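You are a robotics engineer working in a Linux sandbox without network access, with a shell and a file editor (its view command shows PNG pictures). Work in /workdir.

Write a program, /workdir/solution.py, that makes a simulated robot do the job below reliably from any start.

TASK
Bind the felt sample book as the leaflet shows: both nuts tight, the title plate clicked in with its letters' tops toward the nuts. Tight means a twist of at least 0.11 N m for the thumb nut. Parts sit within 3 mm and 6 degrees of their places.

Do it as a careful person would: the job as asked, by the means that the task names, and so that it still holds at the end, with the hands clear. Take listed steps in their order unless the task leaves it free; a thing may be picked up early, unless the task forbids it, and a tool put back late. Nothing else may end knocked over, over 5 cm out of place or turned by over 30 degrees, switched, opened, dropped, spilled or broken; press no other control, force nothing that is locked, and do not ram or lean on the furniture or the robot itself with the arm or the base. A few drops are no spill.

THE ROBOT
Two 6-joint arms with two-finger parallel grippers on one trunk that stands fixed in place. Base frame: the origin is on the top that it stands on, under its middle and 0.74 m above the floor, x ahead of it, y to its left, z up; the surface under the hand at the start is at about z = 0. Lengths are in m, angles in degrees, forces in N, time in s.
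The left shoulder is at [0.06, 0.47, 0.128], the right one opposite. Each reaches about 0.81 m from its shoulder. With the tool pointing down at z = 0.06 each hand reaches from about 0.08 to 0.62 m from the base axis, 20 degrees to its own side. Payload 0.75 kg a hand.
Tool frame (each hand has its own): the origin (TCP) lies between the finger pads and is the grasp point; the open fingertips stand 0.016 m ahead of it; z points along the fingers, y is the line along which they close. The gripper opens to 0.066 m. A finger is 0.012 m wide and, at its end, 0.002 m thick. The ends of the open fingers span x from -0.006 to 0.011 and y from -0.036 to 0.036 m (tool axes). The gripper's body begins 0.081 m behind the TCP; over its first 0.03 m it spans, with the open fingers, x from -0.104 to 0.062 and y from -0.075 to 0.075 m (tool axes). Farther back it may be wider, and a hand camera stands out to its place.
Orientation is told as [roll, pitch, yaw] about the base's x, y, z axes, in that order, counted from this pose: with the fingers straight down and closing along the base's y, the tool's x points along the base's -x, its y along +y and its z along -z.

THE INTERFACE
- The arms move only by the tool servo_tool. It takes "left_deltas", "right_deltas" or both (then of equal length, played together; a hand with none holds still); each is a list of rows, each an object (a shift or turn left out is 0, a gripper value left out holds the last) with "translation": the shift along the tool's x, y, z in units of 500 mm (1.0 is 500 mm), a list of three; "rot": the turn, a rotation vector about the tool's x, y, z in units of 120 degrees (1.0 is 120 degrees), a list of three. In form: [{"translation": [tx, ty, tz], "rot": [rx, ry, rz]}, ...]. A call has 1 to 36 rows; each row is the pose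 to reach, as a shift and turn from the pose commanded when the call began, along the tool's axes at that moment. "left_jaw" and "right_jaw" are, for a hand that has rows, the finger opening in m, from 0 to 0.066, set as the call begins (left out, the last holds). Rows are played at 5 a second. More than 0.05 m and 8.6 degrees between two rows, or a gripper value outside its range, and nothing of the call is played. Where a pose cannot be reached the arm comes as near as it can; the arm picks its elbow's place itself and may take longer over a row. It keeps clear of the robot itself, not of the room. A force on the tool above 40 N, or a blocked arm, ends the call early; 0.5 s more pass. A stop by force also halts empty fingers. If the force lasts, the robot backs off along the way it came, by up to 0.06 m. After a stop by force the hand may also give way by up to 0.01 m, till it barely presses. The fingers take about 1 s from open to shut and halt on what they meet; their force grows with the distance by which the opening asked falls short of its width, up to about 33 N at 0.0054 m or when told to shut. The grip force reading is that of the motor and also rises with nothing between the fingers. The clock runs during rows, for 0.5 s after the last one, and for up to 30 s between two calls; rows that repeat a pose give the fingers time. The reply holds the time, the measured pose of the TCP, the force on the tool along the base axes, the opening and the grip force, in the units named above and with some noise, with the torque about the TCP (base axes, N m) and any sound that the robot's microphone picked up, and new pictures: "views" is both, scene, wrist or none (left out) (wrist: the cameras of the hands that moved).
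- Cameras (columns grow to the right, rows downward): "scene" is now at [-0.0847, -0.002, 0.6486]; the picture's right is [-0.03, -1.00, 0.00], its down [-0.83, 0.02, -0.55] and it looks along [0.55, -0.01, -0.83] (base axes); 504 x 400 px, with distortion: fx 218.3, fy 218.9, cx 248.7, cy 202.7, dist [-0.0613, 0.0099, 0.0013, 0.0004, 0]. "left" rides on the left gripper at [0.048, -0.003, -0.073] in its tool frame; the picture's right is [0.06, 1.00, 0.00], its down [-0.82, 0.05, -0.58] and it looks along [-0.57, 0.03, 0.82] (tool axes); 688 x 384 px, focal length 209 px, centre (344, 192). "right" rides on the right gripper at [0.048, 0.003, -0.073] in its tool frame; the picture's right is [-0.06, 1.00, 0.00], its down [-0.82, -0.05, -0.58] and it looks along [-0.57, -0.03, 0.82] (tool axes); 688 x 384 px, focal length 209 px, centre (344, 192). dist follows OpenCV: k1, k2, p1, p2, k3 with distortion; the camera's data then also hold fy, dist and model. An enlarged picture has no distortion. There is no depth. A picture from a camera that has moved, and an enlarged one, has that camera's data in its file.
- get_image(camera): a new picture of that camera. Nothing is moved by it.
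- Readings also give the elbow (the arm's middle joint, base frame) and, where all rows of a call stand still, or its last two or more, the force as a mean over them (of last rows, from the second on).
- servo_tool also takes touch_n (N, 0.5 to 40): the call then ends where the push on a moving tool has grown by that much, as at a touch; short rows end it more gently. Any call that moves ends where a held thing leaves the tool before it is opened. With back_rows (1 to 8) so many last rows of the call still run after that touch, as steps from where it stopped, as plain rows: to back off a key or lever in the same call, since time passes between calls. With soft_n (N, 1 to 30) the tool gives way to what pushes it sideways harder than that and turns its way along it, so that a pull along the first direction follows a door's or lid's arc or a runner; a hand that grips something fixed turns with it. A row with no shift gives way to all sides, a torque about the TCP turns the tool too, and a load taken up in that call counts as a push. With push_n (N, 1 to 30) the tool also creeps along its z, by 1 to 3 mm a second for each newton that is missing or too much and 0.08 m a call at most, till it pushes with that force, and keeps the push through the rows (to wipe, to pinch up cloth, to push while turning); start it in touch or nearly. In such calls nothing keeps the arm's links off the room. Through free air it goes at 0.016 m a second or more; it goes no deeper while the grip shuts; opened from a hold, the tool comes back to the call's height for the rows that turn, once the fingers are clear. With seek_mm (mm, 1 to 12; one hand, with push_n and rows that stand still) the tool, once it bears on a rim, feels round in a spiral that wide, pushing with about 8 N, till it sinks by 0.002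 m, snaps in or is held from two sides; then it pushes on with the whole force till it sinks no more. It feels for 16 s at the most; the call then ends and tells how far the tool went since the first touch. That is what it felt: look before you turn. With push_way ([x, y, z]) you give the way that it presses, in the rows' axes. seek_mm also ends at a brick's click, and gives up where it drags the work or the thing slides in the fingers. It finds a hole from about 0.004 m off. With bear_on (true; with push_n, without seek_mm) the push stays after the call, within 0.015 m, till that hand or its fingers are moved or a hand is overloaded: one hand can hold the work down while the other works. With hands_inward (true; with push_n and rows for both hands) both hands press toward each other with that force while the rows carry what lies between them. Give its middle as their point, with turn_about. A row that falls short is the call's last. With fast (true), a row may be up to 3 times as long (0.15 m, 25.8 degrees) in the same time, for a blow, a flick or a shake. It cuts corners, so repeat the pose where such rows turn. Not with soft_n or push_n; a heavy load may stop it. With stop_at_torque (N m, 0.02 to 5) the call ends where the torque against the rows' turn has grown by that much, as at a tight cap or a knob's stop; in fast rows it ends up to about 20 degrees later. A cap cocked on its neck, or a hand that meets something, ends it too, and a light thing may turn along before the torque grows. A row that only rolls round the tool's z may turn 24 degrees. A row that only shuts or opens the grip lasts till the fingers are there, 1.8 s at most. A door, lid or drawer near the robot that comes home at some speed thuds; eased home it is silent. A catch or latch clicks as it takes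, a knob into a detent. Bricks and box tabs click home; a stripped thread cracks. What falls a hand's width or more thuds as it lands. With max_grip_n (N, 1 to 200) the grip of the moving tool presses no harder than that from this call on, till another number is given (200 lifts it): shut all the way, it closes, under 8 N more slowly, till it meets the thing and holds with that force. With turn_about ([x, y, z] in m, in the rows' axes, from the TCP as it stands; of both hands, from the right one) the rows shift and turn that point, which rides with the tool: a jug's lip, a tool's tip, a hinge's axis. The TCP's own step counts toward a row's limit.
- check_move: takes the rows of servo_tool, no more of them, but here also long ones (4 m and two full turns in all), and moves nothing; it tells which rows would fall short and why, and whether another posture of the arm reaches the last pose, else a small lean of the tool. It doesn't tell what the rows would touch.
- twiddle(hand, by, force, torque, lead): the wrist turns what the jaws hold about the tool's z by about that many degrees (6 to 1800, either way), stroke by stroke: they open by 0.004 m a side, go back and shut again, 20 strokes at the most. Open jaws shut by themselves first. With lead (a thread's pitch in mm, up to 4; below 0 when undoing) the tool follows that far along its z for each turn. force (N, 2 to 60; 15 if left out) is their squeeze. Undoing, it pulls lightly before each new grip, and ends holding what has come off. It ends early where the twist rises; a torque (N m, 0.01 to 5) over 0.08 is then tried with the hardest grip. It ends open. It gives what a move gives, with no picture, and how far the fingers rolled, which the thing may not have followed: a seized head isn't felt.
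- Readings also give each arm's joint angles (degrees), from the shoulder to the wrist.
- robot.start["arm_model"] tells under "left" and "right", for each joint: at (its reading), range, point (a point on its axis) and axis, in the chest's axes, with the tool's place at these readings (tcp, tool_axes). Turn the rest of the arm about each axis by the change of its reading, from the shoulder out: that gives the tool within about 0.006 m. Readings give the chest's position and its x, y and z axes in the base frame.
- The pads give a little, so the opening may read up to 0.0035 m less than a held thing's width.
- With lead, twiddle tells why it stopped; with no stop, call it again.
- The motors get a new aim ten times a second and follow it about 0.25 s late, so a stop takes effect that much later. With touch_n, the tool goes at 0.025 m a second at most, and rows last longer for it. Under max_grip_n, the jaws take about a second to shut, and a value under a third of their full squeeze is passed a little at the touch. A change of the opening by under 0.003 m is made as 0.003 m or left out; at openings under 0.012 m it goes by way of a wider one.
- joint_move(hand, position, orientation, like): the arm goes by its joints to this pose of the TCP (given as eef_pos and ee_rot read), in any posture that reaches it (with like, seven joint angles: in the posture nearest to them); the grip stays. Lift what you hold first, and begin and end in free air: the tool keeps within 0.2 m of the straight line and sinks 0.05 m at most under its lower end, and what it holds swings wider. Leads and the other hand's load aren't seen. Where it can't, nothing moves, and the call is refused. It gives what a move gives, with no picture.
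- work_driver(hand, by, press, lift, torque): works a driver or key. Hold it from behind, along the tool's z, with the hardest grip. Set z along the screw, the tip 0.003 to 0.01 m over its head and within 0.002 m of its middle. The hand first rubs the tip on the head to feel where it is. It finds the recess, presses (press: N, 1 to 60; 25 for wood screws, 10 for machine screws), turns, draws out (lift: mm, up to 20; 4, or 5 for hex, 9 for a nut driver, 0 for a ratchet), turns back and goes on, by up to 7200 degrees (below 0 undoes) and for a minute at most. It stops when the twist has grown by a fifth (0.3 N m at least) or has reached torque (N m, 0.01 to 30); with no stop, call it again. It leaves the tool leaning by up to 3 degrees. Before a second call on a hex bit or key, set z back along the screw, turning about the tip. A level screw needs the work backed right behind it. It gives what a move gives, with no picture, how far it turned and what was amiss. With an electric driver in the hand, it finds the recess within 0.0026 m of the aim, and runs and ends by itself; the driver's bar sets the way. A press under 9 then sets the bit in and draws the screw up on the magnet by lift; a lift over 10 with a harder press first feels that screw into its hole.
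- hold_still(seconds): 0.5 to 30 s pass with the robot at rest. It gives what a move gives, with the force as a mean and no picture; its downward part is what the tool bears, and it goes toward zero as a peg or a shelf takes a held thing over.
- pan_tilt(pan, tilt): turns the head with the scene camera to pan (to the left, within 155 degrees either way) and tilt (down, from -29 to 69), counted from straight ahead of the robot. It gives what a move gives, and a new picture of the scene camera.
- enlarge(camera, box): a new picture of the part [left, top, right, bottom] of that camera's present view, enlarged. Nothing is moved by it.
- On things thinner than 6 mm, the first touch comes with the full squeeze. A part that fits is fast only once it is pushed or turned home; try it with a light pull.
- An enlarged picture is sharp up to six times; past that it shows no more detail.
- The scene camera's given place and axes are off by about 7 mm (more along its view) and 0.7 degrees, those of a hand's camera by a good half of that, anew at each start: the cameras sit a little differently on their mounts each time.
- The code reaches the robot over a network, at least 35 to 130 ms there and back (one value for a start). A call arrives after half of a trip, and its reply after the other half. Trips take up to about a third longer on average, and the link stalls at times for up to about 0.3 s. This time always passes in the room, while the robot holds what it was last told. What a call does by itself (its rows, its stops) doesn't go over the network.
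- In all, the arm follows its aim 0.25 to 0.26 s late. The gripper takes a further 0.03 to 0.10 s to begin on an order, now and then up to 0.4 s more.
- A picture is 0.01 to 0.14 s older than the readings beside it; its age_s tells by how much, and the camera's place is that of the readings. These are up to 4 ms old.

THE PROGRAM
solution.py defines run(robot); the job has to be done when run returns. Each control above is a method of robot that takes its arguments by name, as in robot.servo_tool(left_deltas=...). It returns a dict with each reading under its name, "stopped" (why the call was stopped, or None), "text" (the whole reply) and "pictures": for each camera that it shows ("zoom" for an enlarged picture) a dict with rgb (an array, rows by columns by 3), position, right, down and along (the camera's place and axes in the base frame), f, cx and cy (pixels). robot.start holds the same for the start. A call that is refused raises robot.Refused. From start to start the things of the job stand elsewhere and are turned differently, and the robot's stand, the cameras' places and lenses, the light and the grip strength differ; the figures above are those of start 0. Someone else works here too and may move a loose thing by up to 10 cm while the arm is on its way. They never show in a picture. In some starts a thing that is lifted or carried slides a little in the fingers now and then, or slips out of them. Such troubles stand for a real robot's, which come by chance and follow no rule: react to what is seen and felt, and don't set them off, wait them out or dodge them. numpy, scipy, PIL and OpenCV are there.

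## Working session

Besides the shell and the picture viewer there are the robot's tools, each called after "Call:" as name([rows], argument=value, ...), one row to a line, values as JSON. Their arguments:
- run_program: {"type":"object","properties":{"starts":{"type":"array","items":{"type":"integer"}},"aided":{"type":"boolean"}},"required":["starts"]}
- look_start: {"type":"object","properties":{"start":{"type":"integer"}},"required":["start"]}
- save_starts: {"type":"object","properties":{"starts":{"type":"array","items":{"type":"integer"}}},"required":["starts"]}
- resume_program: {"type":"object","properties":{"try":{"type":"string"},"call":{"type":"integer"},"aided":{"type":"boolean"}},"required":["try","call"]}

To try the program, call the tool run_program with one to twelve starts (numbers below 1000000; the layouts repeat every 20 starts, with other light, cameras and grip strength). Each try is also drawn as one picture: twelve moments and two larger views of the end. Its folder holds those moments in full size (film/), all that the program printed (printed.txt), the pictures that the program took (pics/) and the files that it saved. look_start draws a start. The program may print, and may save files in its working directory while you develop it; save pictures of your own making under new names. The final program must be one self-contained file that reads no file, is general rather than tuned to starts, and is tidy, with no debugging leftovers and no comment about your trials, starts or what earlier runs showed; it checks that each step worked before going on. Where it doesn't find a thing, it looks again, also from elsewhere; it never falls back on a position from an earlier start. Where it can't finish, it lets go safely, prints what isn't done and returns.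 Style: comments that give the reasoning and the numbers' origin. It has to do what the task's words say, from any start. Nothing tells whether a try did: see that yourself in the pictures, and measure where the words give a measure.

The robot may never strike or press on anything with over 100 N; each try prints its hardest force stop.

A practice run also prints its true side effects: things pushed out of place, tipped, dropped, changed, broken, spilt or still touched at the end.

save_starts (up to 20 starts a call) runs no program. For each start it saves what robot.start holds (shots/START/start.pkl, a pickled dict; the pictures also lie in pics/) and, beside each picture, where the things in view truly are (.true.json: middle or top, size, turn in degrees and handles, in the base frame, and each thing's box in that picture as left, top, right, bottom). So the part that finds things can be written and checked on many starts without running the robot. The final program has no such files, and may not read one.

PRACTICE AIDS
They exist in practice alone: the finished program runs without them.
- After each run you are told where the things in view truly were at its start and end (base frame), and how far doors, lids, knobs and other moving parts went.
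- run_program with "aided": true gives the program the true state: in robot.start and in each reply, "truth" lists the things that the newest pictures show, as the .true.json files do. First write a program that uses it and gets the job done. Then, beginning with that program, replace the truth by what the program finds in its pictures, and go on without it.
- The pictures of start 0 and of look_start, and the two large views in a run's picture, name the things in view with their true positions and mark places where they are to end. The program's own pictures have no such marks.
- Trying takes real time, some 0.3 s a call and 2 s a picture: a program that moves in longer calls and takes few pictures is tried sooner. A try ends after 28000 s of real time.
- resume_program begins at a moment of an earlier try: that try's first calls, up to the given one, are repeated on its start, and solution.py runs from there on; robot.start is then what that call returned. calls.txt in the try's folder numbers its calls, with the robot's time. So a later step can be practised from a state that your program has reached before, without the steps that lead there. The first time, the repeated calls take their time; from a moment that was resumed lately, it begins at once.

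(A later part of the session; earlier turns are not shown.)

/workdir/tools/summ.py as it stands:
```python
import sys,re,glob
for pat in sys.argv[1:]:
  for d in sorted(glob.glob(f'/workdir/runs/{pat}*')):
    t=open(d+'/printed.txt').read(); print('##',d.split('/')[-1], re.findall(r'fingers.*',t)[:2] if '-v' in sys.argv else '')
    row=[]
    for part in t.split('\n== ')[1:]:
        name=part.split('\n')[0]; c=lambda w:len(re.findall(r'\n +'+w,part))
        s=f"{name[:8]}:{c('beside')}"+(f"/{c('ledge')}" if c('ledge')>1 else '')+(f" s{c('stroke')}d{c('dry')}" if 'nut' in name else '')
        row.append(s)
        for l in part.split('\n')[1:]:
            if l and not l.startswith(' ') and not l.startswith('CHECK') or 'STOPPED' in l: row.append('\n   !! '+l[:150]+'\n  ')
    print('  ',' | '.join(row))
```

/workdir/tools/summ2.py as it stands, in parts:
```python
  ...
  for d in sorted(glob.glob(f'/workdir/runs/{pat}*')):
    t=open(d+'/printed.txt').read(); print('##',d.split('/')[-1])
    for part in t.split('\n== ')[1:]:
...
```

Call:
run_program(starts=[70,14,17,18,19,41,42,43])

```text
start 70: the program ran to its end; ended at 3240 s after 1293 calls; force stops 0; side effects: none; picture: runs/046_start70/film.png
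truly, at the start (base frame, m): green sample leaf middle [0.275, 0.214, 0.022], turned -90.0 degrees; spacer strip middle [0.275, 0.375, 0.022], turned -90.0 degrees; blue sample leaf middle [0.455, -0.136, 0.022], turned -90.0 degrees; spacer strip middle [0.365, 0.375, 0.022], turned -90.0 degrees; red sample leaf middle [0.455, 0.214, 0.022], turned -90.0 degrees; spacer strip middle [0.455, 0.375, 0.022], turned -90.0 degrees; yellow sample leaf middle [0.275, -0.136, 0.022], turned -90.0 degrees; spacer strip middle [0.275, -0.295, 0.022], turned -90.0 degrees; pink sample leaf middle [0.365, 0.214, 0.022], turned -90.0 degrees; spacer strip middle [0.365, -0.295, 0.022], turned -90.0 degrees; front cover middle [0.365, -0.131, 0.023], turned -90.0 degrees; thumb nut middle [0.524, -0.004, 0.011], turned 2.0 degrees; thumb nut middle [0.397, 0.106, 0.019], turned 6.0 degrees; title plate middle [0.465, 0.04, 0.023], turned -90.0 degrees; back cover middle [0.305, 0.04, 0.033], turned -90.0 degrees; sample book kit board middle [0.365, 0.04, 0.01], turned -90.0 degrees
truly, at the end (base frame, m): green sample leaf middle [0.305, 0.038, 0.019], turned -90.0 degrees; spacer strip middle [0.324, 0.04, 0.02], turned -90.0 degrees; blue sample leaf middle [0.305, 0.038, 0.024], turned -90.0 degrees; spacer strip middle [0.324, 0.039, 0.025], turned -90.0 degrees; red sample leaf middle [0.306, 0.037, 0.029], turned -90.0 degrees; spacer strip middle [0.324, 0.038, 0.03], turned -90.0 degrees; yellow sample leaf middle [0.306, 0.037, 0.034], turned -90.0 degrees; spacer strip middle [0.324, 0.038, 0.035], turned -90.0 degrees; pink sample leaf middle [0.305, 0.037, 0.039], turned -90.0 degrees; spacer strip middle [0.323, 0.038, 0.04], turned -90.0 degrees; front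 cover middle [0.306, 0.042, 0.044], turned -90.0 degrees; thumb nut middle [0.324, -0.001, 0.051], turned -172.0 degrees; thumb nut middle [0.324, 0.079, 0.051], turned -30.0 degrees; title plate middle [0.465, 0.04, 0.023], turned -90.0 degrees; back cover middle [0.306, 0.039, 0.033], turned -90.0 degrees; sample book kit board middle [0.365, 0.04, 0.01], turned -90.0 degrees
, 135)] [329.24   8.59  63.07]
  look 380 call 1250 right blur 2.8 met 0.84 of 371 back cover:51/67 thumb nut:0/0
  ways [(12, 54), (7, 143), (7, 147), (6, 110), (4, 150), (3, 67), (2, 70), (1, 100)] [353.66  52.23  16.91]
  look 381 call 1252 right blur 2.5 met 0.84 of 398 back cover:32/55 thumb nut:0/0
  ways [(13, 66), (10, 149), (2, 67), (-7, 140), (-8, 130), (-10, 52), (-11, 87), (-11, 70)] [328.87  12.26  49.09]
  look 382 call 1254 right blur 2.6 met 0.75 of 329 back cover:45/55 thumb nut:0/0
  ways [(12, 62), (6, 107), (2, 63), (2, 149), (-2, 64), (-2, 142), (-3, 149), (-4, 112)] [375.72  20.76  17.02]
  look 383 call 1256 right blur 1.0 met 0.93 of 316 back cover:23/31 thumb nut:17/23
  candidate [306.75  43.75  20.  ] 3.6925042
  look 384 call 1259 left blur 2.7 met 0.86 of 616 back cover:68/77 thumb nut:95/160
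  candidate [315.75  31.75  20.  ] 1.8079814
  look 385 call 1261 left blur 2.1 met 0.78 of 479 back cover:25/73 thumb nut:68/100
  ways [(46, 168), (26, 179), (22, 45)] [330.09   5.7   64.92]
  look 386 call 1263 left blur 2.8 met 0.83 of 521 back cover:32/47 thumb nut:63/82
  ways [(6, 142), (3, 104), (1, 64), (-3, 68), (-3, 143), (-4, 179), (-4, 111), (-5, 146)] [356.25 -43.45  26.56]
  look 387 call 1265 left blur 2.5 met 0.75 of 492 back cover:44/58 thumb nut:56/64
  ways [(13, 59), (6, 102), (4, 109), (2, 68), (1, 66), (0, 149), (-1, 148), (-2, 112)] [376.7   -6.75  17.09]
  look 388 call 1267 left blur 2.5 met 0.82 of 611 back cover:38/63 thumb nut:36/85
  ways [(19, 155), (17, 65), (16, 62), (13, 63), (13, 63), (12, 107), (12, 104), (11, 107)] [315.43 -46.73  27.04]
  look 389 call 1269 left blur 0.8 met 0.95 of 404 back cover:7/8 thumb nut:1/1
  look 390 call 1271 left blur 0.9 met 0.92 of 345 back cover:6/7 thumb nut:12/12
  look 391 call 1274 right blur 1.0 met 1.00 of 318 back cover:4/4 thumb nut:0/0
  look 392 call 1276 right blur 0.9 met 0.93 of 285 back cover:3/3 thumb nut:0/0
  look 393 call 1279 left blur 0.9 met 0.95 of 289 back cover:16/19 thumb nut:12/17
  look 394 call 1282 right blur 1.0 met 1.00 of 159 back cover:14/14 thumb nut:0/0
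  look 395 call 1285 left blur 0.9 met 0.93 of 331 back cover:7/9 thumb nut:17/21
  look 396 call 1287 left blur 0.9 met 0.89 of 261 back cover:0/0 thumb nut:0/0
  look 397 call 1289 left blur 1.0 met 0.92 of 185 back cover:0/0 thumb nut:0/0
thumb nut: the thumb nut is nowhere to be seen
Stopped: the thumb nut could not be put in place. Not done: thumb nut, title plate
real 2768 cpu 1267

start 14: the program ran to its end; ended at 930 s after 761 calls; force stops 0; side effects: none; picture: runs/046_start14/film.png
truly, at the start (base frame, m): green sample leaf middle [0.275, 0.114, 0.022], turned -90.0 degrees; spacer strip middle [0.275, 0.275, 0.022], turned -90.0 degrees; blue sample leaf middle [0.455, -0.236, 0.022], turned -90.0 degrees; spacer strip middle [0.365, 0.275, 0.022], turned -90.0 degrees; red sample leaf middle [0.455, 0.114, 0.022], turned -90.0 degrees; spacer strip middle [0.455, 0.275, 0.022], turned -90.0 degrees; yellow sample leaf middle [0.275, -0.236, 0.022], turned -90.0 degrees; spacer strip middle [0.275, -0.395, 0.022], turned -90.0 degrees; pink sample leaf middle [0.365, 0.114, 0.022], turned -90.0 degrees; spacer strip middle [0.365, -0.395, 0.022], turned -90.0 degrees; front cover middle [0.365, -0.231, 0.023], turned -90.0 degrees; thumb nut middle [0.406, -0.14, 0.019], turned -26.0 degrees; thumb nut middle [0.448, -0.005, 0.019], turned -163.0 degrees; title plate middle [0.465, -0.06, 0.023], turned -90.0 degrees; back cover middle [0.305, -0.06, 0.033], turned -90.0 degrees; sample book kit board middle [0.365, -0.06, 0.01], turned -90.0 degrees
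truly, at the end (base frame, m): green sample leaf middle [0.304, -0.061, 0.019], turned -91.0 degrees; spacer strip middle [0.322, -0.06, 0.02], turned -91.0 degrees; blue sample leaf middle [0.304, -0.061, 0.024], turned -91.0 degrees; red sample leaf middle [0.305, -0.062, 0.029], turned -91.0 degrees; yellow sample leaf middle [0.306, -0.063, 0.034], turned -91.0 degrees; spacer strip middle [0.322, -0.061, 0.035], turned -91.0 degrees; pink sample leaf middle [0.304, -0.063, 0.039], turned -91.0 degrees; spacer strip middle [0.323, -0.061, 0.04], turned -91.0 degrees; front cover middle [0.305, -0.057, 0.044], turned -90.0 degrees; thumb nut middle [0.323, -0.101, 0.051], turned -50.0 degrees; thumb nut middle [0.323, -0.021, 0.051], turned 169.0 degrees; title plate middle [0.296, -0.057, 0.048], turned -90.0 degrees; back cover middle [0.305, -0.06, 0.033], turned -91.0 degrees; sample book kit board middle [0.365, -0.06, 0.01], turned -90.0 degrees
.71 -0.84 -0.39] 0.0167 [ 0.03  0.   -0.01  0.01  0.01 -0.02 -0.01  0.06  0.06]
  look 92 call 683 right blur 0.3 met 0.74 of 396 back cover:20/32 thumb nut:47/62 thumb nut:44/58
   stroke nut -8.1 miss [-0.35  0.07 -0.81] went [ 0.18 -0.1  -0.82] 0.0167 [ 0.08  0.01 -0.02  0.06  0.   -0.    0.02  0.04  0.01  0.05  0.05  0.01]
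  look 93 call 700 right blur 0.3 met 0.73 of 407 back cover:14/34 thumb nut:57/70 thumb nut:50/58
   stroke nut -8.7 miss [ 1.25 -0.36 -0.8 ] went [ 0.84  0.79 -0.09] 0.0158 [0.04 0.09 0.1  0.14 0.13 0.21]
  look 94 call 711 right blur 0.3 met 0.72 of 389 back cover:15/33 thumb nut:56/69 thumb nut:46/58
   stroke nut -8.3 miss [ 0.61 -0.57 -0.06] went [-1.91  0.95 -0.3 ] 0.0158 [0.13 0.09 0.1  0.32]
  look 95 call 720 right blur 0.3 met 0.73 of 383 back cover:21/35 thumb nut:61/71 thumb nut:43/57
   stroke nut -8.2 miss [1.04 0.03 0.39] went [-0.31 -0.02 -0.01] 0.0167 [0.26]
  look 96 call 726 right blur 0.6 met 0.89 of 357 back cover:33/39 thumb nut:33/42 thumb nut:41/47
CHECKPOINT 726 thumb nut
== title plate
  look 97 call 728 right blur 2.8 met 0.88 of 291 back cover:0/0 thumb nut:0/0 thumb nut:0/0
  ink 0.42942563 1.1520445
  look 98 call 730 right blur 0.8 met 0.93 of 200 back cover:0/0 thumb nut:0/0 thumb nut:0/0
  shut 0.0187 [   0.59    3.5     4.48 1000.  ]
  look 99 call 739 right blur 1.2 met 0.86 of 442 back cover:0/0 title plate:63/67 thumb nut:0/0 thumb nut:75/87
   back moved [-0.17  0.08 -0.02 -0.02 -0.    0.26] grip [-0.18 -0.1  -0.76  0.62  0.83  0.84]
   beside [ 1.21 -1.28 17.51 -1.15 -0.11 -1.11] [0.0, 1.4, -2.2]
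   aligned [ 0.1  -0.2   3.2   0.03  0.22 -0.05] [0.0, 0.1, -0.6]
   engaged [ 0.1  -0.23  0.99 -0.09  0.19  0.43] [0.3, 2.3, -0.9]
  look 100 call 748 right blur 0.6 met 0.84 of 439 back cover:0/0 title plate:33/64 thumb nut:0/0 thumb nut:79/98
   back moved [-0.04 -0.26 -0.02 -0.05 -0.01 -0.02] grip [ 0.5  -0.13 -0.49 -0.21 -1.35 -0.14]
   seen [ 0.3  -0.76  1.3   1.17  0.37  0.67] [0.3, 2.3, -0.9]
  look 101 call 751 right blur 0.7 met 0.78 of 526 back cover:0/0 thumb nut:8/11 thumb nut:62/70
  lies False 0.89 [ 0.05  0.36  0.42  0.04 -0.01  0.05]
  press 6 [ 0.17 -0.1  -0.58  0.12 -0.13 -0.07] [1.0, 2.1, 15.1] None
  press 10 [-0.06 -0.34 -1.49  0.06 -0.08  0.03] [1.6, 4.2, 20.8] snap
  look 102 call 760 right blur 1.1 met 0.87 of 596 back cover:0/0 thumb nut:42/51 thumb nut:66/84
  lies False 0.85 [ 0.06 -0.02 -0.04 -0.03 -0.06  0.21]
CHECKPOINT 760 title plate
The book is bound.
real 1068 cpu 44

start 17: the program ran to its end; ended at 940 s after 750 calls; force stops 0; side effects: none; picture: runs/046_start17/film.png
truly, at the start (base frame, m): green sample leaf middle [0.275, 0.114, 0.022], turned -90.0 degrees; spacer strip middle [0.275, 0.275, 0.022], turned -90.0 degrees; blue sample leaf middle [0.455, -0.236, 0.022], turned -90.0 degrees; spacer strip middle [0.365, 0.275, 0.022], turned -90.0 degrees; red sample leaf middle [0.455, 0.114, 0.022], turned -90.0 degrees; spacer strip middle [0.455, 0.275, 0.022], turned -90.0 degrees; yellow sample leaf middle [0.275, -0.236, 0.022], turned -90.0 degrees; spacer strip middle [0.275, -0.395, 0.022], turned -90.0 degrees; pink sample leaf middle [0.365, 0.114, 0.022], turned -90.0 degrees; spacer strip middle [0.365, -0.395, 0.022], turned -90.0 degrees; front cover middle [0.365, -0.231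, 0.023], turned -90.0 degrees; thumb nut middle [0.432, -0.141, 0.019], turned 155.0 degrees; thumb nut middle [0.422, -0.062, 0.019], turned 122.0 degrees; title plate middle [0.465, -0.06, 0.023], turned -90.0 degrees; back cover middle [0.305, -0.06, 0.033], turned -90.0 degrees; sample book kit board middle [0.365, -0.06, 0.01], turned -90.0 degrees
truly, at the end (base frame, m): green sample leaf middle [0.304, -0.061, 0.019], turned -90.0 degrees; blue sample leaf middle [0.305, -0.062, 0.024], turned -89.0 degrees; spacer strip middle [0.323, -0.06, 0.025], turned -90.0 degrees; red sample leaf middle [0.305, -0.062, 0.029], turned -90.0 degrees; spacer strip middle [0.323, -0.06, 0.03], turned -90.0 degrees; yellow sample leaf middle [0.305, -0.062, 0.034], turned -90.0 degrees; spacer strip middle [0.322, -0.06, 0.035], turned -90.0 degrees; pink sample leaf middle [0.305, -0.062, 0.039], turned -90.0 degrees; spacer strip middle [0.323, -0.06, 0.04], turned -90.0 degrees; front cover middle [0.305, -0.056, 0.044], turned -90.0 degrees; thumb nut middle [0.322, -0.101, 0.051], turned 131.0 degrees; thumb nut middle [0.322, -0.021, 0.051], turned 97.0 degrees; title plate middle [0.296, -0.056, 0.048], turned -91.0 degrees; back cover middle [0.304, -0.061, 0.033], turned -90.0 degrees; sample book kit board middle [0.365, -0.06, 0.01], turned -90.0 degrees
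ll 662 right blur 0.3 met 0.89 of 351 back cover:36/40 thumb nut:4/4 thumb nut:39/49
   stroke nut -8.0 miss [-0.56 -0.83 -1.53] went [-1.59  0.04 -0.79] 0.0158 [ 0.05  0.03  0.03  0.07  0.    0.03  0.07 -0.01 -0.03]
  look 93 call 676 right blur 0.3 met 0.92 of 355 back cover:39/45 thumb nut:6/6 thumb nut:45/53
   stroke nut -8.3 miss [ 0.34 -0.43 -0.65] went [-0.01 -0.43 -0.59] 0.0158 [0.07 0.03 0.04 0.05 0.04 0.01 0.03 0.02 0.04 0.03 0.07 0.08]
  look 94 call 693 right blur 0.3 met 0.92 of 351 back cover:32/38 thumb nut:7/7 thumb nut:41/51
   stroke nut -9.2 miss [-0.1   0.6  -0.86] went [ 0.39  0.21 -0.21] 0.0158 [0.09 0.14 0.2 ]
  look 95 call 701 right blur 0.3 met 0.93 of 338 back cover:38/40 thumb nut:4/4 thumb nut:43/52
   stroke nut -9.1 miss [0.47 0.64 0.27] went [-0.51  0.3  -0.31] 0.016 [0.09 0.02 0.16 0.24]
  look 96 call 710 right blur 0.5 met 0.92 of 498 back cover:37/43 thumb nut:47/57 thumb nut:44/48
CHECKPOINT 710 thumb nut
== title plate
  look 97 call 712 right blur 2.5 met 0.88 of 296 back cover:0/0 thumb nut:0/0 thumb nut:0/0
  ink 0.42609584 1.1865078
  look 98 call 714 right blur 0.8 met 0.94 of 232 back cover:0/0 thumb nut:0/0 thumb nut:0/0
  shut 0.019 [   0.22    3.61    5.62 1000.  ]
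  look 99 call 726 right blur 1.3 met 0.94 of 469 back cover:0/0 title plate:70/72 thumb nut:92/116 thumb nut:0/0
   back moved [ 0.14 -0.13 -0.02 -0.   -0.02 -0.25] grip [-0.82 -0.14 -0.09 -0.13  0.24  0.1 ]
   beside [ 0.34 -0.78 17.96 -0.28  0.3   0.18] [1.8, 2.4, -1.4]
   aligned [ 0.18  0.39  1.89  0.06  0.23 -0.18] [2.1, 2.3, -0.6]
   engaged [-0.4  -0.08 -0.1  -0.13  0.46 -0.18] [-0.6, -1.1, -1.1]
  look 100 call 736 right blur 0.7 met 0.88 of 510 back cover:0/0 title plate:56/67 thumb nut:101/133 thumb nut:0/0
   back moved [-0.17 -0.01 -0.01 -0.03 -0.01  0.18] grip [ 0.31 -0.03 -0.12  0.45 -1.21 -0.24]
   seen [ 0.06 -0.4   0.27  1.16 -0.13 -0.17] [-0.6, -1.1, -1.1]
  look 101 call 739 right blur 0.7 met 0.93 of 551 back cover:0/0 thumb nut:72/84 thumb nut:3/6
  lies True 0.86 [ 0.02  0.43  0.56  0.01  0.01 -0.04]
  press 6 [ 0.26 -0.66 -0.46  0.21 -0.2   0.54] [-1.9, -2.7, 10.7] None
  press 10 [ 0.35 -0.67 -0.65  0.2  -0.2   0.54] [-2.2, -3.0, 15.8] None
  press 14 [ 0.34 -0.46 -1.57  0.2  -0.14  0.63] [0.2, 0.4, 20.2] snap
  look 102 call 749 right blur 1.2 met 0.93 of 612 back cover:0/0 thumb nut:85/101 thumb nut:46/52
  lies True 0.84 [ 0.27 -0.08  0.21 -0.02  0.02 -0.15]
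CHECKPOINT 749 title plate
The book is bound.
real 1030 cpu 45

start 18: the program ran to its end; ended at 1083 s after 909 calls; force stops 0; side effects: none; picture: runs/046_start18/film.png
truly, at the start (base frame, m): green sample leaf middle [0.275, 0.214, 0.022], turned -90.0 degrees; spacer strip middle [0.275, 0.375, 0.022], turned -90.0 degrees; blue sample leaf middle [0.455, -0.136, 0.022], turned -90.0 degrees; spacer strip middle [0.365, 0.375, 0.022], turned -90.0 degrees; red sample leaf middle [0.455, 0.214, 0.022], turned -90.0 degrees; spacer strip middle [0.455, 0.375, 0.022], turned -90.0 degrees; yellow sample leaf middle [0.275, -0.136, 0.022], turned -90.0 degrees; spacer strip middle [0.275, -0.295, 0.022], turned -90.0 degrees; pink sample leaf middle [0.365, 0.214, 0.022], turned -90.0 degrees; spacer strip middle [0.365, -0.295, 0.022], turned -90.0 degrees; front cover middle [0.365, -0.131, 0.023], turned -90.0 degrees; thumb nut middle [0.383, 0.104, 0.019], turned 139.0 degrees; thumb nut middle [0.421, 0.053, 0.019], turned 126.0 degrees; title plate middle [0.465, 0.04, 0.023], turned -90.0 degrees; back cover middle [0.305, 0.04, 0.033], turned -90.0 degrees; sample book kit board middle [0.365, 0.04, 0.01], turned -90.0 degrees
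truly, at the end (base frame, m): green sample leaf middle [0.304, 0.039, 0.019], turned -90.0 degrees; spacer strip middle [0.323, 0.04, 0.02], turned -90.0 degrees; blue sample leaf middle [0.305, 0.039, 0.024], turned -90.0 degrees; spacer strip middle [0.323, 0.039, 0.025], turned -90.0 degrees; red sample leaf middle [0.304, 0.038, 0.029], turned -90.0 degrees; spacer strip middle [0.323, 0.039, 0.03], turned -90.0 degrees; yellow sample leaf middle [0.305, 0.039, 0.034], turned -91.0 degrees; spacer strip middle [0.323, 0.04, 0.035], turned -90.0 degrees; pink sample leaf middle [0.305, 0.038, 0.039], turned -90.0 degrees; spacer strip middle [0.323, 0.04, 0.04], turned -90.0 degrees; front cover middle [0.305, 0.043, 0.044], turned -90.0 degrees; thumb nut middle [0.323, 0.0, 0.051], turned 123.0 degrees; thumb nut middle [0.322, 0.08, 0.051], turned 76.0 degrees; title plate middle [0.296, 0.043, 0.048], turned -91.0 degrees; back cover middle [0.304, 0.04, 0.033], turned -90.0 degrees; sample book kit board middle [0.365, 0.04, 0.01], turned -90.0 degrees
8  1.06 -0.53] 0.0156 [0.04 0.03 0.01 0.04 0.   0.   0.01 0.01 0.03]
  look 118 call 831 left blur 0.3 met 0.90 of 402 back cover:15/17 thumb nut:17/23 thumb nut:36/49
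   stroke nut -8.5 miss [-0.91  1.13 -2.8 ] went [-0.18  2.93 -0.46] 0.0156 [0.03 0.03 0.02 0.03 0.02]
  look 119 call 841 left blur 0.3 met 0.90 of 393 back cover:14/16 thumb nut:18/23 thumb nut:32/50
   stroke nut -8.7 miss [ 1.41 -1.06 -2.73] went [ 0.27 -0.2  -0.28] 0.0157 [0.05 0.11 0.17 0.21]
  look 120 call 850 left blur 0.3 met 0.93 of 379 back cover:10/12 thumb nut:18/23 thumb nut:40/49
   stroke nut -8.9 miss [-0.38  1.11 -2.44] went [-0.34  0.36 -0.15] 0.0157 [0.12 0.2 ]
  look 121 call 857 left blur 0.3 met 0.92 of 385 back cover:8/10 thumb nut:15/23 thumb nut:37/50
   stroke nut -8.5 miss [ 0.64  0.2  -1.57] went [-6.78 -4.14 -1.74] 0.0108 [0.06 0.17]
  look 122 call 864 left blur 0.6 met 0.93 of 454 back cover:33/46 thumb nut:0/0 thumb nut:37/41
CHECKPOINT 864 thumb nut
== title plate
  look 123 call 866 left blur 2.4 met 0.91 of 287 back cover:0/0 thumb nut:0/0 thumb nut:0/0
  ink 0.4849828 1.150124
  look 124 call 868 left blur 0.8 met 0.86 of 250 back cover:0/0 thumb nut:0/0 thumb nut:0/0
  shut 0.0188 [  -0.75   -4.35    3.87 1000.  ]
  look 125 call 879 left blur 1.4 met 0.94 of 477 back cover:0/0 title plate:61/64 thumb nut:85/107 thumb nut:0/0
   back moved [ 0.25  0.27  0.01  0.01 -0.    0.2 ] grip [ 0.15 -0.24  0.73 -0.17 -0.25 -0.65]
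   beside [-0.89 -0.66 17.8  -0.34  0.02  0.24] [1.5, -2.9, -1.7]
   aligned [-0.04  0.13  2.71 -0.04  0.16  0.17] [0.6, -0.8, -1.6]
   engaged [-0.05 -0.59  0.74 -0.09  0.22  0.11] [0.9, -0.7, -2.0]
  look 126 call 895 left blur 0.7 met 0.82 of 493 back cover:0/0 title plate:32/62 thumb nut:89/112 thumb nut:0/0
   back moved [ 0.05  0.03  0.01  0.01 -0.01  0.03] grip [ 0.38  0.19 -1.2  -0.02  0.95  0.16]
   seen [-0.78 -1.17  2.26  0.81  0.2  -0.12] [0.9, -0.7, -2.0]
  look 127 call 898 left blur 0.8 met 0.92 of 535 back cover:0/0 thumb nut:76/93 thumb nut:6/13
  lies True 0.77 [-0.01  0.   -0.06  0.    0.01 -0.07]
  press 6 [ 0.5  -0.77  0.29 -0.61 -0.13 -0.17] [0.4, -1.1, 11.6] None
  press 10 [ 0.48 -0.8   0.13 -0.63 -0.05 -0.14] [-0.7, 2.5, 16.4] None
  press 14 [ 0.36 -0.37 -0.72 -0.48 -0.04 -0.16] [0.7, -1.4, 22.9] snap
  look 128 call 908 left blur 1.3 met 0.91 of 624 back cover:4/4 thumb nut:75/91 thumb nut:44/53
  lies True 0.78 [ 0.39 -0.4  -0.05 -0.01  0.15 -0.18]
CHECKPOINT 908 title plate
The book is bound.
real 1231 cpu 54

start 19: the program ran to its end; ended at 1726 s after 1011 calls; force stops 0; side effects: none; picture: runs/046_start19/film.png
truly, at the start (base frame, m): green sample leaf middle [0.275, 0.164, 0.022], turned -90.0 degrees; spacer strip middle [0.275, 0.325, 0.022], turned -90.0 degrees; blue sample leaf middle [0.455, -0.186, 0.022], turned -90.0 degrees; spacer strip middle [0.365, 0.325, 0.022], turned -90.0 degrees; red sample leaf middle [0.455, 0.164, 0.022], turned -90.0 degrees; spacer strip middle [0.455, 0.325, 0.022], turned -90.0 degrees; yellow sample leaf middle [0.275, -0.186, 0.022], turned -90.0 degrees; spacer strip middle [0.275, -0.345, 0.022], turned -90.0 degrees; pink sample leaf middle [0.365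, 0.164, 0.022], turned -90.0 degrees; spacer strip middle [0.365, -0.345, 0.022], turned -90.0 degrees; front cover middle [0.365, -0.181, 0.023], turned -90.0 degrees; thumb nut middle [0.369, -0.013, 0.019], turned -135.0 degrees; thumb nut middle [0.493, 0.044, 0.019], turned -7.0 degrees; title plate middle [0.465, -0.01, 0.023], turned -90.0 degrees; back cover middle [0.305, -0.01, 0.033], turned -90.0 degrees; sample book kit board middle [0.365, -0.01, 0.01], turned -90.0 degrees
truly, at the end (base frame, m): green sample leaf middle [0.312, -0.008, 0.021], turned -97.0 degrees; blue sample leaf middle [0.312, -0.008, 0.026], turned -97.0 degrees; red sample leaf middle [0.312, -0.009, 0.031], turned -97.0 degrees; yellow sample leaf middle [0.312, -0.009, 0.036], turned -97.0 degrees; pink sample leaf middle [0.313, -0.009, 0.041], turned -97.0 degrees; front cover middle [0.313, -0.004, 0.046], turned -97.0 degrees; thumb nut middle [0.326, -0.05, 0.052], turned -144.0 degrees; thumb nut middle [0.326, 0.026, 0.055], turned -17.0 degrees; title plate middle [0.465, -0.01, 0.023], turned -90.0 degrees; back cover middle [0.313, -0.008, 0.035], turned -97.0 degrees; sample book kit board middle [0.365, -0.01, 0.01], turned -90.0 degrees
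.394749
  look 213 call 979 left blur 2.5 met 0.80 of 354 back cover:98/111 thumb nut:0/0
  ways [(15, 59), (11, 57), (6, 179), (-4, 125), (-4, 142), (-8, 132)] [337.15   7.91  53.03]
  look 214 call 981 left blur 2.8 met 0.76 of 420 back cover:68/79 thumb nut:4/11
  ways [(14, 60), (11, 68), (10, 77), (8, 76), (8, 67), (0, 141), (-1, 128), (-2, 100)] [339.12  23.86  51.44]
  look 215 call 983 left blur 2.7 met 0.76 of 420 back cover:76/86 thumb nut:8/9
  ways [(17, 74), (15, 49), (11, 74), (4, 85), (4, 43), (3, 81), (-2, 123), (-2, 129)] [333.86  22.02  53.33]
  look 216 call 985 left blur 2.7 met 0.86 of 392 back cover:68/78 thumb nut:0/0
  ways [(18, 45), (18, 47), (8, 100), (6, 94), (6, 144), (2, 95), (2, 152), (-1, 88)] [342.23  23.38  51.48]
  look 217 call 987 left blur 0.9 met 0.99 of 427 back cover:14/14 thumb nut:0/0
  candidate [335.25  -5.25  20.  ] 6.240884
  look 218 call 990 right blur 2.5 met 0.72 of 436 back cover:2/4 thumb nut:46/58
  ways [(13, 46), (10, 179), (9, 46), (7, 42), (1, 179), (1, 138), (0, 33), (0, 128)] [336.57  26.92  52.49]
  look 219 call 992 right blur 2.9 met 0.89 of 582 back cover:69/74 thumb nut:63/84
  ways [(20, 62), (15, 64), (14, 82), (13, 78), (7, 133), (3, 54), (2, 65), (2, 120)] [337.61  13.26  53.63]
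  look 220 call 994 right blur 2.5 met 0.86 of 532 back cover:52/76 thumb nut:69/86
  ways [(22, 59), (20, 58), (15, 60), (15, 60), (12, 66), (10, 89), (5, 67), (-1, 90)] [343.19  14.97  53.06]
  look 221 call 996 right blur 2.7 met 0.74 of 573 back cover:93/106 thumb nut:51/66
  ways [(12, 50), (-3, 145), (-4, 97), (-7, 179), (-7, 112), (-7, 111), (-7, 70), (-7, 67)] [394.83  36.63  17.02]
  candidate [344.25   6.75  20.  ] 1.5527437
  look 222 call 999 left blur 2.4 met 0.80 of 499 back cover:92/98 thumb nut:0/0
  ways [(16, 28), (-8, 179), (-8, 30)] [342.35  21.72  51.65]
  look 223 call 1001 left blur 2.8 met 0.89 of 534 back cover:92/99 thumb nut:44/52
  ways [(54, 23), (37, 24)] [340.9   21.61  50.67]
  look 224 call 1004 right blur 1.4 met 0.80 of 613 back cover:10/71 thumb nut:62/76 thumb nut:38/47
  look 225 call 1005 right blur 0.7 met 0.78 of 615 back cover:5/69 thumb nut:66/80 thumb nut:41/48
  nest [-0.65  6.74  0.27 17.39  5.52  3.29 -1.13 -0.59  0.38 16.91 -1.81  3.4 ]
  look 226 call 1007 right blur 0.9 met 0.98 of 511 back cover:1/1 thumb nut:56/60 thumb nut:28/32
thumb nut: it is not where it was
Stopped: the thumb nut could not be put in place. Not done: thumb nut, title plate
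real 1574 cpu 448

start 41: the program ran to its end; ended at 1115 s after 899 calls; force stops 0; side effects: none; picture: runs/046_start41/film.png
truly, at the start (base frame, m): green sample leaf middle [0.275, 0.164, 0.022], turned -90.0 degrees; spacer strip middle [0.275, 0.325, 0.022], turned -90.0 degrees; blue sample leaf middle [0.455, -0.186, 0.022], turned -90.0 degrees; spacer strip middle [0.365, 0.325, 0.022], turned -90.0 degrees; red sample leaf middle [0.455, 0.164, 0.022], turned -90.0 degrees; spacer strip middle [0.455, 0.325, 0.022], turned -90.0 degrees; yellow sample leaf middle [0.275, -0.186, 0.022], turned -90.0 degrees; spacer strip middle [0.275, -0.345, 0.022], turned -90.0 degrees; pink sample leaf middle [0.365, 0.164, 0.022], turned -90.0 degrees; spacer strip middle [0.365, -0.345, 0.022], turned -90.0 degrees; front cover middle [0.365, -0.181, 0.023], turned -90.0 degrees; thumb nut middle [0.47, 0.05, 0.019], turned 125.0 degrees; thumb nut middle [0.456, -0.071, 0.019], turned 67.0 degrees; title plate middle [0.465, -0.01, 0.023], turned -90.0 degrees; back cover middle [0.305, -0.01, 0.033], turned -90.0 degrees; sample book kit board middle [0.365, -0.01, 0.01], turned -90.0 degrees
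truly, at the end (base frame, m): blue sample leaf middle [0.305, -0.011, 0.024], turned -90.0 degrees; red sample leaf middle [0.305, -0.011, 0.029], turned -91.0 degrees; yellow sample leaf middle [0.305, -0.011, 0.034], turned -90.0 degrees; pink sample leaf middle [0.305, -0.012, 0.039], turned -90.0 degrees; front cover middle [0.306, -0.005, 0.044], turned -91.0 degrees; thumb nut middle [0.323, 0.03, 0.051], turned 57.0 degrees; thumb nut middle [0.323, -0.05, 0.051], turned 39.0 degrees; title plate middle [0.297, -0.005, 0.048], turned -91.0 degrees; back cover middle [0.305, -0.01, 0.033], turned -91.0 degrees; sample book kit board middle [0.365, -0.01, 0.01], turned -90.0 degrees
0.01  0.05  0.02 -0.03  0.04  0.01]
  look 102 call 823 left blur 0.4 met 0.96 of 389 back cover:0/0 thumb nut:0/0 thumb nut:35/49
   stroke nut -8.0 miss [-0.48  0.16 -0.38] went [-1.6   0.01 -0.81] 0.0167 [ 0.07  0.02  0.02  0.03  0.02  0.04 -0.01  0.04  0.03]
  look 103 call 837 left blur 0.3 met 0.97 of 391 back cover:0/0 thumb nut:0/0 thumb nut:40/50
   stroke nut -8.6 miss [ 0.21  0.34 -1.17] went [-0.32  0.11 -0.5 ] 0.0164 [0.02 0.03 0.01 0.03 0.03 0.05 0.04 0.13 0.18]
  look 104 call 851 left blur 0.3 met 0.95 of 395 back cover:0/0 thumb nut:0/0 thumb nut:31/49
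   stroke nut -9.2 miss [ 0.94  0.26 -0.57] went [ 0.86 -0.55 -0.2 ] 0.0158 [0.02 0.27]
  look 105 call 858 left blur 0.3 met 0.96 of 395 back cover:0/0 thumb nut:0/0 thumb nut:35/51
   stroke nut -9.4 miss [ 0.39  0.25 -1.02] went [ 0.17  0.09 -0.  ] 0.0164 [0.33]
  look 106 call 864 left blur 0.5 met 0.98 of 340 back cover:0/0 thumb nut:0/0 thumb nut:35/43
CHECKPOINT 864 thumb nut
== title plate
  look 107 call 867 right blur 2.8 met 0.91 of 307 back cover:0/0 thumb nut:0/0 thumb nut:0/0
  ink 0.4268664 1.1941217
  look 108 call 869 right blur 0.9 met 0.96 of 237 back cover:0/0 thumb nut:0/0 thumb nut:0/0
  shut 0.0189 [  -0.      3.65    5.37 1000.  ]
  look 109 call 876 right blur 1.4 met 0.87 of 508 back cover:0/0 title plate:62/63 thumb nut:91/121 thumb nut:0/0
   back moved [ 0.4  -0.17 -0.02 -0.   -0.   -0.6 ] grip [-0.75  0.28 -0.05 -0.01 -0.21  0.38]
   beside [-0.73  0.17 18.95  0.04  0.45  0.18] [-0.7, -0.2, -1.1]
   aligned [-0.3  -0.01  1.49 -0.51  0.02  0.2 ] [1.6, 3.2, -0.6]
   engaged [ 0.17  0.19 -0.99 -0.57  0.21 -0.13] [-1.8, -2.1, -1.9]
  look 110 call 885 right blur 0.7 met 0.84 of 530 back cover:0/0 title plate:53/62 thumb nut:102/137 thumb nut:0/0
   back moved [-0.13 -0.09 -0.01  0.02 -0.01 -0.09] grip [ 0.57 -0.16 -1.25 -0.85  0.31  0.28]
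   seen [ 0.49 -0.22 -0.01 -0.85  1.16  0.02] [-1.8, -2.1, -1.9]
  look 111 call 888 right blur 0.6 met 0.92 of 519 back cover:0/0 thumb nut:76/86 thumb nut:4/6
  lies True 0.84 [ 0.18  0.03  0.25 -0.01  0.03  0.04]
  press 6 [-0.27  1.46 -0.14  0.3   0.04  0.05] [0.3, 1.9, 14.1] None
  press 10 [-0.26  1.57 -0.25  0.34  0.02  0.05] [0.6, 3.9, 19.7] None
  press 14 [-0.17  1.44 -1.34  0.24  0.04  0.05] [1.9, 4.9, 25.8] snap
  look 112 call 898 right blur 1.4 met 0.95 of 614 back cover:0/0 thumb nut:84/101 thumb nut:40/46
  lies True 0.81 [0.31 0.21 0.26 0.02 0.08 0.01]
CHECKPOINT 898 title plate
The book is bound.
real 1177 cpu 54

start 42: the program ran to its end; ended at 1303 s after 1021 calls; force stops 0; side effects: none; picture: runs/046_start42/film.png
truly, at the start (base frame, m): green sample leaf middle [0.275, 0.164, 0.022], turned -90.0 degrees; spacer strip middle [0.275, 0.325, 0.022], turned -90.0 degrees; blue sample leaf middle [0.455, -0.186, 0.022], turned -90.0 degrees; spacer strip middle [0.365, 0.325, 0.022], turned -90.0 degrees; red sample leaf middle [0.455, 0.164, 0.022], turned -90.0 degrees; spacer strip middle [0.455, 0.325, 0.022], turned -90.0 degrees; yellow sample leaf middle [0.275, -0.186, 0.022], turned -90.0 degrees; spacer strip middle [0.275, -0.345, 0.022], turned -90.0 degrees; pink sample leaf middle [0.365, 0.164, 0.022], turned -90.0 degrees; spacer strip middle [0.365, -0.345, 0.022], turned -90.0 degrees; front cover middle [0.365, -0.181, 0.023], turned -90.0 degrees; thumb nut middle [0.388, -0.089, 0.019], turned 163.0 degrees; thumb nut middle [0.395, -0.013, 0.019], turned 69.0 degrees; title plate middle [0.465, -0.01, 0.023], turned -90.0 degrees; back cover middle [0.305, -0.01, 0.033], turned -90.0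 degrees; sample book kit board middle [0.365, -0.01, 0.01], turned -90.0 degrees
truly, at the end (base frame, m): green sample leaf middle [0.305, -0.013, 0.019], turned -90.0 degrees; blue sample leaf middle [0.305, -0.012, 0.024], turned -90.0 degrees; red sample leaf middle [0.305, -0.012, 0.029], turned -90.0 degrees; yellow sample leaf middle [0.305, -0.012, 0.034], turned -90.0 degrees; pink sample leaf middle [0.305, -0.013, 0.039], turned -90.0 degrees; front cover middle [0.305, -0.007, 0.044], turned -90.0 degrees; thumb nut middle [0.323, 0.029, 0.051], turned 6.0 degrees; thumb nut middle [0.323, -0.051, 0.051], turned 40.0 degrees; title plate middle [0.296, -0.007, 0.048], turned -91.0 degrees; back cover middle [0.305, -0.011, 0.033], turned -90.0 degrees; sample book kit board middle [0.365, -0.01, 0.01], turned -90.0 degrees
0.02  0.04  0.05  0.04  0.06  0.04  0.05  0.02]
  look 123 call 950 left blur 0.4 met 0.97 of 415 back cover:0/0 thumb nut:0/0 thumb nut:36/46
   stroke nut -7.5 miss [-0.37 -0.05 -0.11] went [ 0.45  0.54 -0.89] 0.0156 [0.03 0.04 0.04 0.02 0.01 0.04 0.03 0.02 0.02]
  look 124 call 964 left blur 0.4 met 0.96 of 412 back cover:0/0 thumb nut:0/0 thumb nut:32/46
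   stroke nut -7.8 miss [-0.08  0.09  0.04] went [-0.76  1.41 -0.52] 0.0159 [0.01 0.   0.02 0.08 0.09 0.11 0.16 0.19]
  look 125 call 977 left blur 0.4 met 0.97 of 409 back cover:0/0 thumb nut:0/0 thumb nut:33/46
   stroke nut -8.4 miss [ 0.59 -0.16  0.08] went [-0.43  0.25 -0.01] 0.0159 [0.22]
  look 126 call 983 left blur 0.3 met 0.96 of 414 back cover:0/0 thumb nut:0/0 thumb nut:30/47
   stroke nut -8.4 miss [ 0.19 -0.53 -0.13] went [-0.54  0.42  0.  ] 0.0159 [0.2]
  look 127 call 989 left blur 0.6 met 0.96 of 345 back cover:0/0 thumb nut:0/0 thumb nut:26/39
CHECKPOINT 989 thumb nut
== title plate
  look 128 call 992 right blur 3.1 met 0.95 of 301 back cover:0/0 thumb nut:0/0 thumb nut:0/0
  ink 0.42468244 1.1988767
  look 129 call 994 right blur 0.9 met 0.92 of 288 back cover:11/16 thumb nut:0/0 thumb nut:0/0
  shut 0.0189 [  -0.17    3.2     6.8  1000.  ]
  look 130 call 1000 right blur 1.4 met 0.81 of 549 back cover:0/0 title plate:42/62 thumb nut:91/125 thumb nut:0/0
   back moved [ 0.38  0.24 -0.02 -0.   -0.01 -0.45] grip [-1.45  0.09 -0.29 -0.16 -0.53 -0.26]
   beside [ 0.43  1.95 16.61  0.11  0.02  0.65] [4.9, 5.6, 1.1]
   aligned [-0.39  0.19  1.38 -0.06  0.06 -0.05] [1.1, 1.7, -0.4]
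   engaged [-0.18  0.54 -0.13 -0.19 -0.   -0.01] [0.9, 1.3, -0.7]
  look 131 call 1006 right blur 0.8 met 0.83 of 547 back cover:0/0 title plate:54/62 thumb nut:107/139 thumb nut:0/0
   back moved [-0.36 -0.15 -0.02  0.03 -0.    0.55] grip [ 1.5   0.07 -3.12  0.32  1.27 -0.67]
   seen [ 0.45 -1.68  2.06 -1.64 -0.63 -0.03] [0.9, 1.3, -0.7]
  look 132 call 1009 right blur 0.7 met 0.77 of 560 back cover:0/0 thumb nut:76/95 thumb nut:6/9
  lies False 0.90 [ 0.3   0.01  0.05 -0.01  0.06 -0.04]
  press 6 [ 1.46  1.95  1.44  0.9  -0.35  0.12] [0.2, -0.9, 12.3] None
  press 10 [ 1.35  1.95  1.14  0.88 -0.34  0.23] [2.1, 3.5, 19.2] None
  press 14 [ 0.99  1.73  0.34  0.77 -0.39  0.27] [0.5, 1.0, 21.8] snap
  look 133 call 1020 right blur 1.5 met 0.89 of 679 back cover:0/5 thumb nut:78/98 thumb nut:41/51
  lies True 0.84 [ 0.61  0.15  0.29 -0.01  0.13 -0.28]
CHECKPOINT 1020 title plate
The book is bound.
real 1558 cpu 69

start 43: the program ran to its end; ended at 909 s after 693 calls; force stops 0; side effects: none; picture: runs/046_start43/film.png
truly, at the start (base frame, m): green sample leaf middle [0.275, 0.164, 0.022], turned -90.0 degrees; spacer strip middle [0.275, 0.325, 0.022], turned -90.0 degrees; blue sample leaf middle [0.455, -0.186, 0.022], turned -90.0 degrees; spacer strip middle [0.365, 0.325, 0.022], turned -90.0 degrees; red sample leaf middle [0.455, 0.164, 0.022], turned -90.0 degrees; spacer strip middle [0.455, 0.325, 0.022], turned -90.0 degrees; yellow sample leaf middle [0.275, -0.186, 0.022], turned -90.0 degrees; spacer strip middle [0.275, -0.345, 0.022], turned -90.0 degrees; pink sample leaf middle [0.365, 0.164, 0.022], turned -90.0 degrees; spacer strip middle [0.365, -0.345, 0.022], turned -90.0 degrees; front cover middle [0.365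, -0.181, 0.023], turned -90.0 degrees; thumb nut middle [0.49, 0.051, 0.019], turned 110.0 degrees; thumb nut middle [0.377, -0.03, 0.019], turned -80.0 degrees; title plate middle [0.465, -0.01, 0.023], turned -90.0 degrees; back cover middle [0.305, -0.01, 0.033], turned -90.0 degrees; sample book kit board middle [0.365, -0.01, 0.01], turned -90.0 degrees
truly, at the end (base frame, m): green sample leaf middle [0.305, -0.011, 0.019], turned -89.0 degrees; blue sample leaf middle [0.305, -0.011, 0.024], turned -89.0 degrees; red sample leaf middle [0.305, -0.011, 0.029], turned -90.0 degrees; yellow sample leaf middle [0.304, -0.013, 0.034], turned -89.0 degrees; pink sample leaf middle [0.304, -0.012, 0.039], turned -89.0 degrees; spacer strip middle [0.323, -0.01, 0.04], turned -90.0 degrees; front cover middle [0.305, -0.006, 0.044], turned -90.0 degrees; thumb nut middle [0.323, 0.029, 0.051], turned 69.0 degrees; thumb nut middle [0.323, -0.051, 0.051], turned -122.0 degrees; title plate middle [0.296, -0.006, 0.048], turned -90.0 degrees; back cover middle [0.305, -0.011, 0.033], turned -90.0 degrees; sample book kit board middle [0.365, -0.01, 0.01], turned -90.0 degrees
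-0.02 -0.03  0.03]
  look 90 call 607 left blur 0.3 met 0.94 of 403 back cover:0/0 thumb nut:0/0 thumb nut:31/50
   stroke nut -8.5 miss [-0.08  0.66 -0.71] went [ 0.61  0.09 -0.8 ] 0.0157 [ 0.01 -0.05  0.    0.01  0.03  0.04  0.01 -0.   -0.03]
  look 91 call 621 left blur 0.3 met 0.94 of 409 back cover:0/0 thumb nut:0/0 thumb nut:29/50
   stroke nut -8.7 miss [-0.62 -0.79  0.23] went [ 0.08 -1.37 -0.11] 0.0157 [ 0.02 -0.01 -0.01  0.02  0.14  0.16  0.19]
  look 92 call 633 left blur 0.3 met 0.95 of 402 back cover:0/0 thumb nut:0/0 thumb nut:31/52
   stroke nut -9.1 miss [-0.34  0.73  0.15] went [ 0.52  0.6  -0.6 ] 0.0157 [ 0.07 -0.01  0.18]
  look 93 call 641 left blur 0.3 met 0.94 of 408 back cover:0/0 thumb nut:0/0 thumb nut:31/53
   stroke nut -9.1 miss [-0.55  0.2   0.48] went [ 1.53  0.84 -0.18] 0.016 [0.14 0.03 0.15 0.22]
  look 94 call 650 left blur 0.6 met 0.95 of 396 back cover:0/0 thumb nut:25/33 thumb nut:37/46
CHECKPOINT 650 thumb nut
== title plate
  look 95 call 653 right blur 2.7 met 0.92 of 304 back cover:0/0 thumb nut:0/0 thumb nut:0/0
  ink 0.44195822 1.1899581
  look 96 call 655 right blur 0.9 met 0.95 of 243 back cover:0/0 thumb nut:0/0 thumb nut:0/0
  shut 0.0188 [  -0.12    3.37    7.68 1000.  ]
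  look 97 call 663 right blur 1.6 met 0.92 of 530 back cover:0/0 title plate:55/57 thumb nut:99/124 thumb nut:0/0
   back moved [ 0.62  0.18 -0.03  0.   -0.01 -0.32] grip [-1.58 -0.08  0.5  -0.12 -0.37 -0.11]
   beside [-1.51  0.59 16.9   0.06  0.16  0.64] [-1.8, -2.7, -3.1]
   aligned [-0.42 -0.35  1.79 -0.31  0.19 -0.12] [0.2, -0.5, -1.7]
   engaged [ 0.91  0.4  -1.13 -0.29  0.05 -0.24] [1.3, 3.6, -0.5]
  look 98 call 678 right blur 0.8 met 0.61 of 578 back cover:0/0 title plate:42/62 thumb nut:54/135 thumb nut:0/0
   back moved [ 0.88 -0.39 -0.03 -0.01 -0.01  0.16] grip [-1.09 -0.23 -0.56  0.08  2.54  0.04]
   seen [ 0.28  1.47  0.1  -2.78 -0.08 -0.48] [1.3, 3.6, -0.5]
  look 99 call 681 right blur 0.7 met 0.89 of 536 back cover:0/0 thumb nut:66/90 thumb nut:14/18
  lies True 0.86 [ 0.09  0.2   0.46  0.03 -0.02  0.06]
  press 6 [ 0.18 -0.47 -0.27 -0.31 -0.24 -0.18] [-3.4, -6.3, 13.2] None
  press 10 [ 0.18 -0.61 -0.29 -0.39 -0.27 -0.16] [-2.1, -3.3, 18.7] None
  press 14 [ 0.58 -0.42 -1.39 -0.38 -0.29 -0.17] [-0.8, -1.7, 22.1] snap
  look 100 call 692 right blur 1.6 met 0.86 of 712 back cover:20/56 thumb nut:81/97 thumb nut:38/47
  lies True 0.80 [0.21 0.03 0.05 0.01 0.05 0.01]
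CHECKPOINT 692 title plate
The book is bound.
real 1229 cpu 47
```

```bash
cd /workdir; python tools/summ2.py 046 | grep -v "b1l1$" | cut -c1-420; cat >> tools/tail.py <<'E'
import builtins as _b
_TRACE = open("trace.txt", "w")
def print(*a, **k):
    _b.print(*a, **k, file=_TRACE, flush=True)
    if not str(a[0]).startswith((" ", "CHECK", "==", "fingers", "board")): _b.print(*a, **k)
E
sed -i "s#open(d+'/printed.txt')#open(d+('/trace.txt' if __import__('os').path.exists(d+'/trace.txt') else '/printed.txt'))#" tools/summ.py tools/summ2.py
cat > tools/brief.sh <<'E'
for d in /workdir/runs/$1*; do f=$d/trace.txt; [ -f $f ] || f=$d/printed.txt
grep -v "^  look\|cand\|back moved\|aligned\|engaged\|centred\|ledge" $f | sed 's/ways \[\(([^)]*)\).*\] \[/ways \1 [/' | cut -c1-170; done
E
```

```text
## 046_start14
   red leaf b1l3
   yellow leaf b1l3
   thumb nut b2l0 s12d1
   thumb nut b1l0 s11d0
   title plate !The book is bound.! !real 1068 cpu 44! b1l0
## 046_start17
   spacer 3 b4l1
   yellow leaf b1l2
   spacer 4 b1l2
   pink leaf b1l2
   spacer 5 b1l2
   thumb nut b1l0 s10d0
   thumb nut b2l0 s10d0
   title plate !The book is bound.! !real 1030 cpu 45! b1l0
## 046_start18
   spacer 1 b1l5
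   blue leaf b1l2
   spacer 3 b2l1
   spacer 4 b1l3
   front cover b1l4
   thumb nut STOP581 !stopped in row 2 (left hand): the held thing left the tool; ! b1l0 s18d5
   thumb nut b2l0 s13d2
   title plate !The book is bound.! !real 1231 cpu 54! b1l0
## 046_start19
   pink leaf STOP284 !stopped in row 3 (left hand): the held thing left the tool; ! seen1x156@0deg[336,-15,37] !it is not where it was! seen1x156@1deg[336,-15,38] !it is not where it was! seen1x156@1deg[336,-15,38] !it is not where it was! seen1x148@1deg[336,-15,38] !it is not where it was! seen1x162@1deg[335,-15,39] !it is not where it was! seen1x146@1deg[336,-15,38] !it is not where it was! seen1x144@1deg[336,-15,3
   spacer 5 b1l3
   front cover b1l5
   thumb nut !it is not on its post! !it is not where it was! b1l0 s12d4
   thumb nut !it does not lie in its seat! seen2x68@23deg[341,21,50] !it is not where it was! seen2x62@23deg[341,22,50] !it is not where it was! seen2x70@23deg[341,22,50] !it is not where it was! seen1x62@23deg[341,21,51] !it is not where it was! seen2x52@23deg[341,22,49] !it is not where it was! seen1x63@22deg[341,21,51] !it is not where it was! seen2x58@23deg[341,21,50] !it is not where it was! seen10x87@24deg[341,
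## 046_start41
   spacer 1 b2l1
   spacer 2 b3l9
   red leaf !it does not go on! seen1x188@0deg[481,153,20] b7l3
   thumb nut b1l0 s10d0
   thumb nut b1l0 s10d0
   title plate !The book is bound.! !real 1177 cpu 54! b1l0
## 046_start42
   green leaf b1l5
   spacer 1 b1l5
   spacer 2 b1l5
   red leaf b3l1
   spacer 3 b3l1
   pink leaf !it catches on the posts! seen1x184@1deg[384,164,21] !it does not go on! seen1x189@1deg[383,165,21] b9l21
   thumb nut b1l0 s10d2
   thumb nut b1l0 s11d0
   title plate !The book is bound.! !real 1558 cpu 69! b1l0
## 046_start43
   blue leaf b1l2
   spacer 2 b1l2
   red leaf b1l3
   spacer 5 b1l3
   thumb nut b1l0 s10d0
   thumb nut b1l0 s11d0
   title plate !The book is bound.! !real 1229 cpu 47! b1l0
## 046_start70
   thumb nut b1l0 s12d1
   thumb nut !no grip reaches it! seen4x115@141deg[525,4,16] !it lay tipped and has been turned! seen1x85@0deg[354,-123,13] !it is not on its post! !it is not on its post! !it is not on its post! !it does not lie in its seat! seen44x17@61deg[317,-43,17] !the thumb nut is nowhere to be seen! seen17x46@51deg[331,-1,48] !it is not where it was! seen29x54@0deg[329,7,44] !it is not in the fingers as it should be! seen5x46
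```

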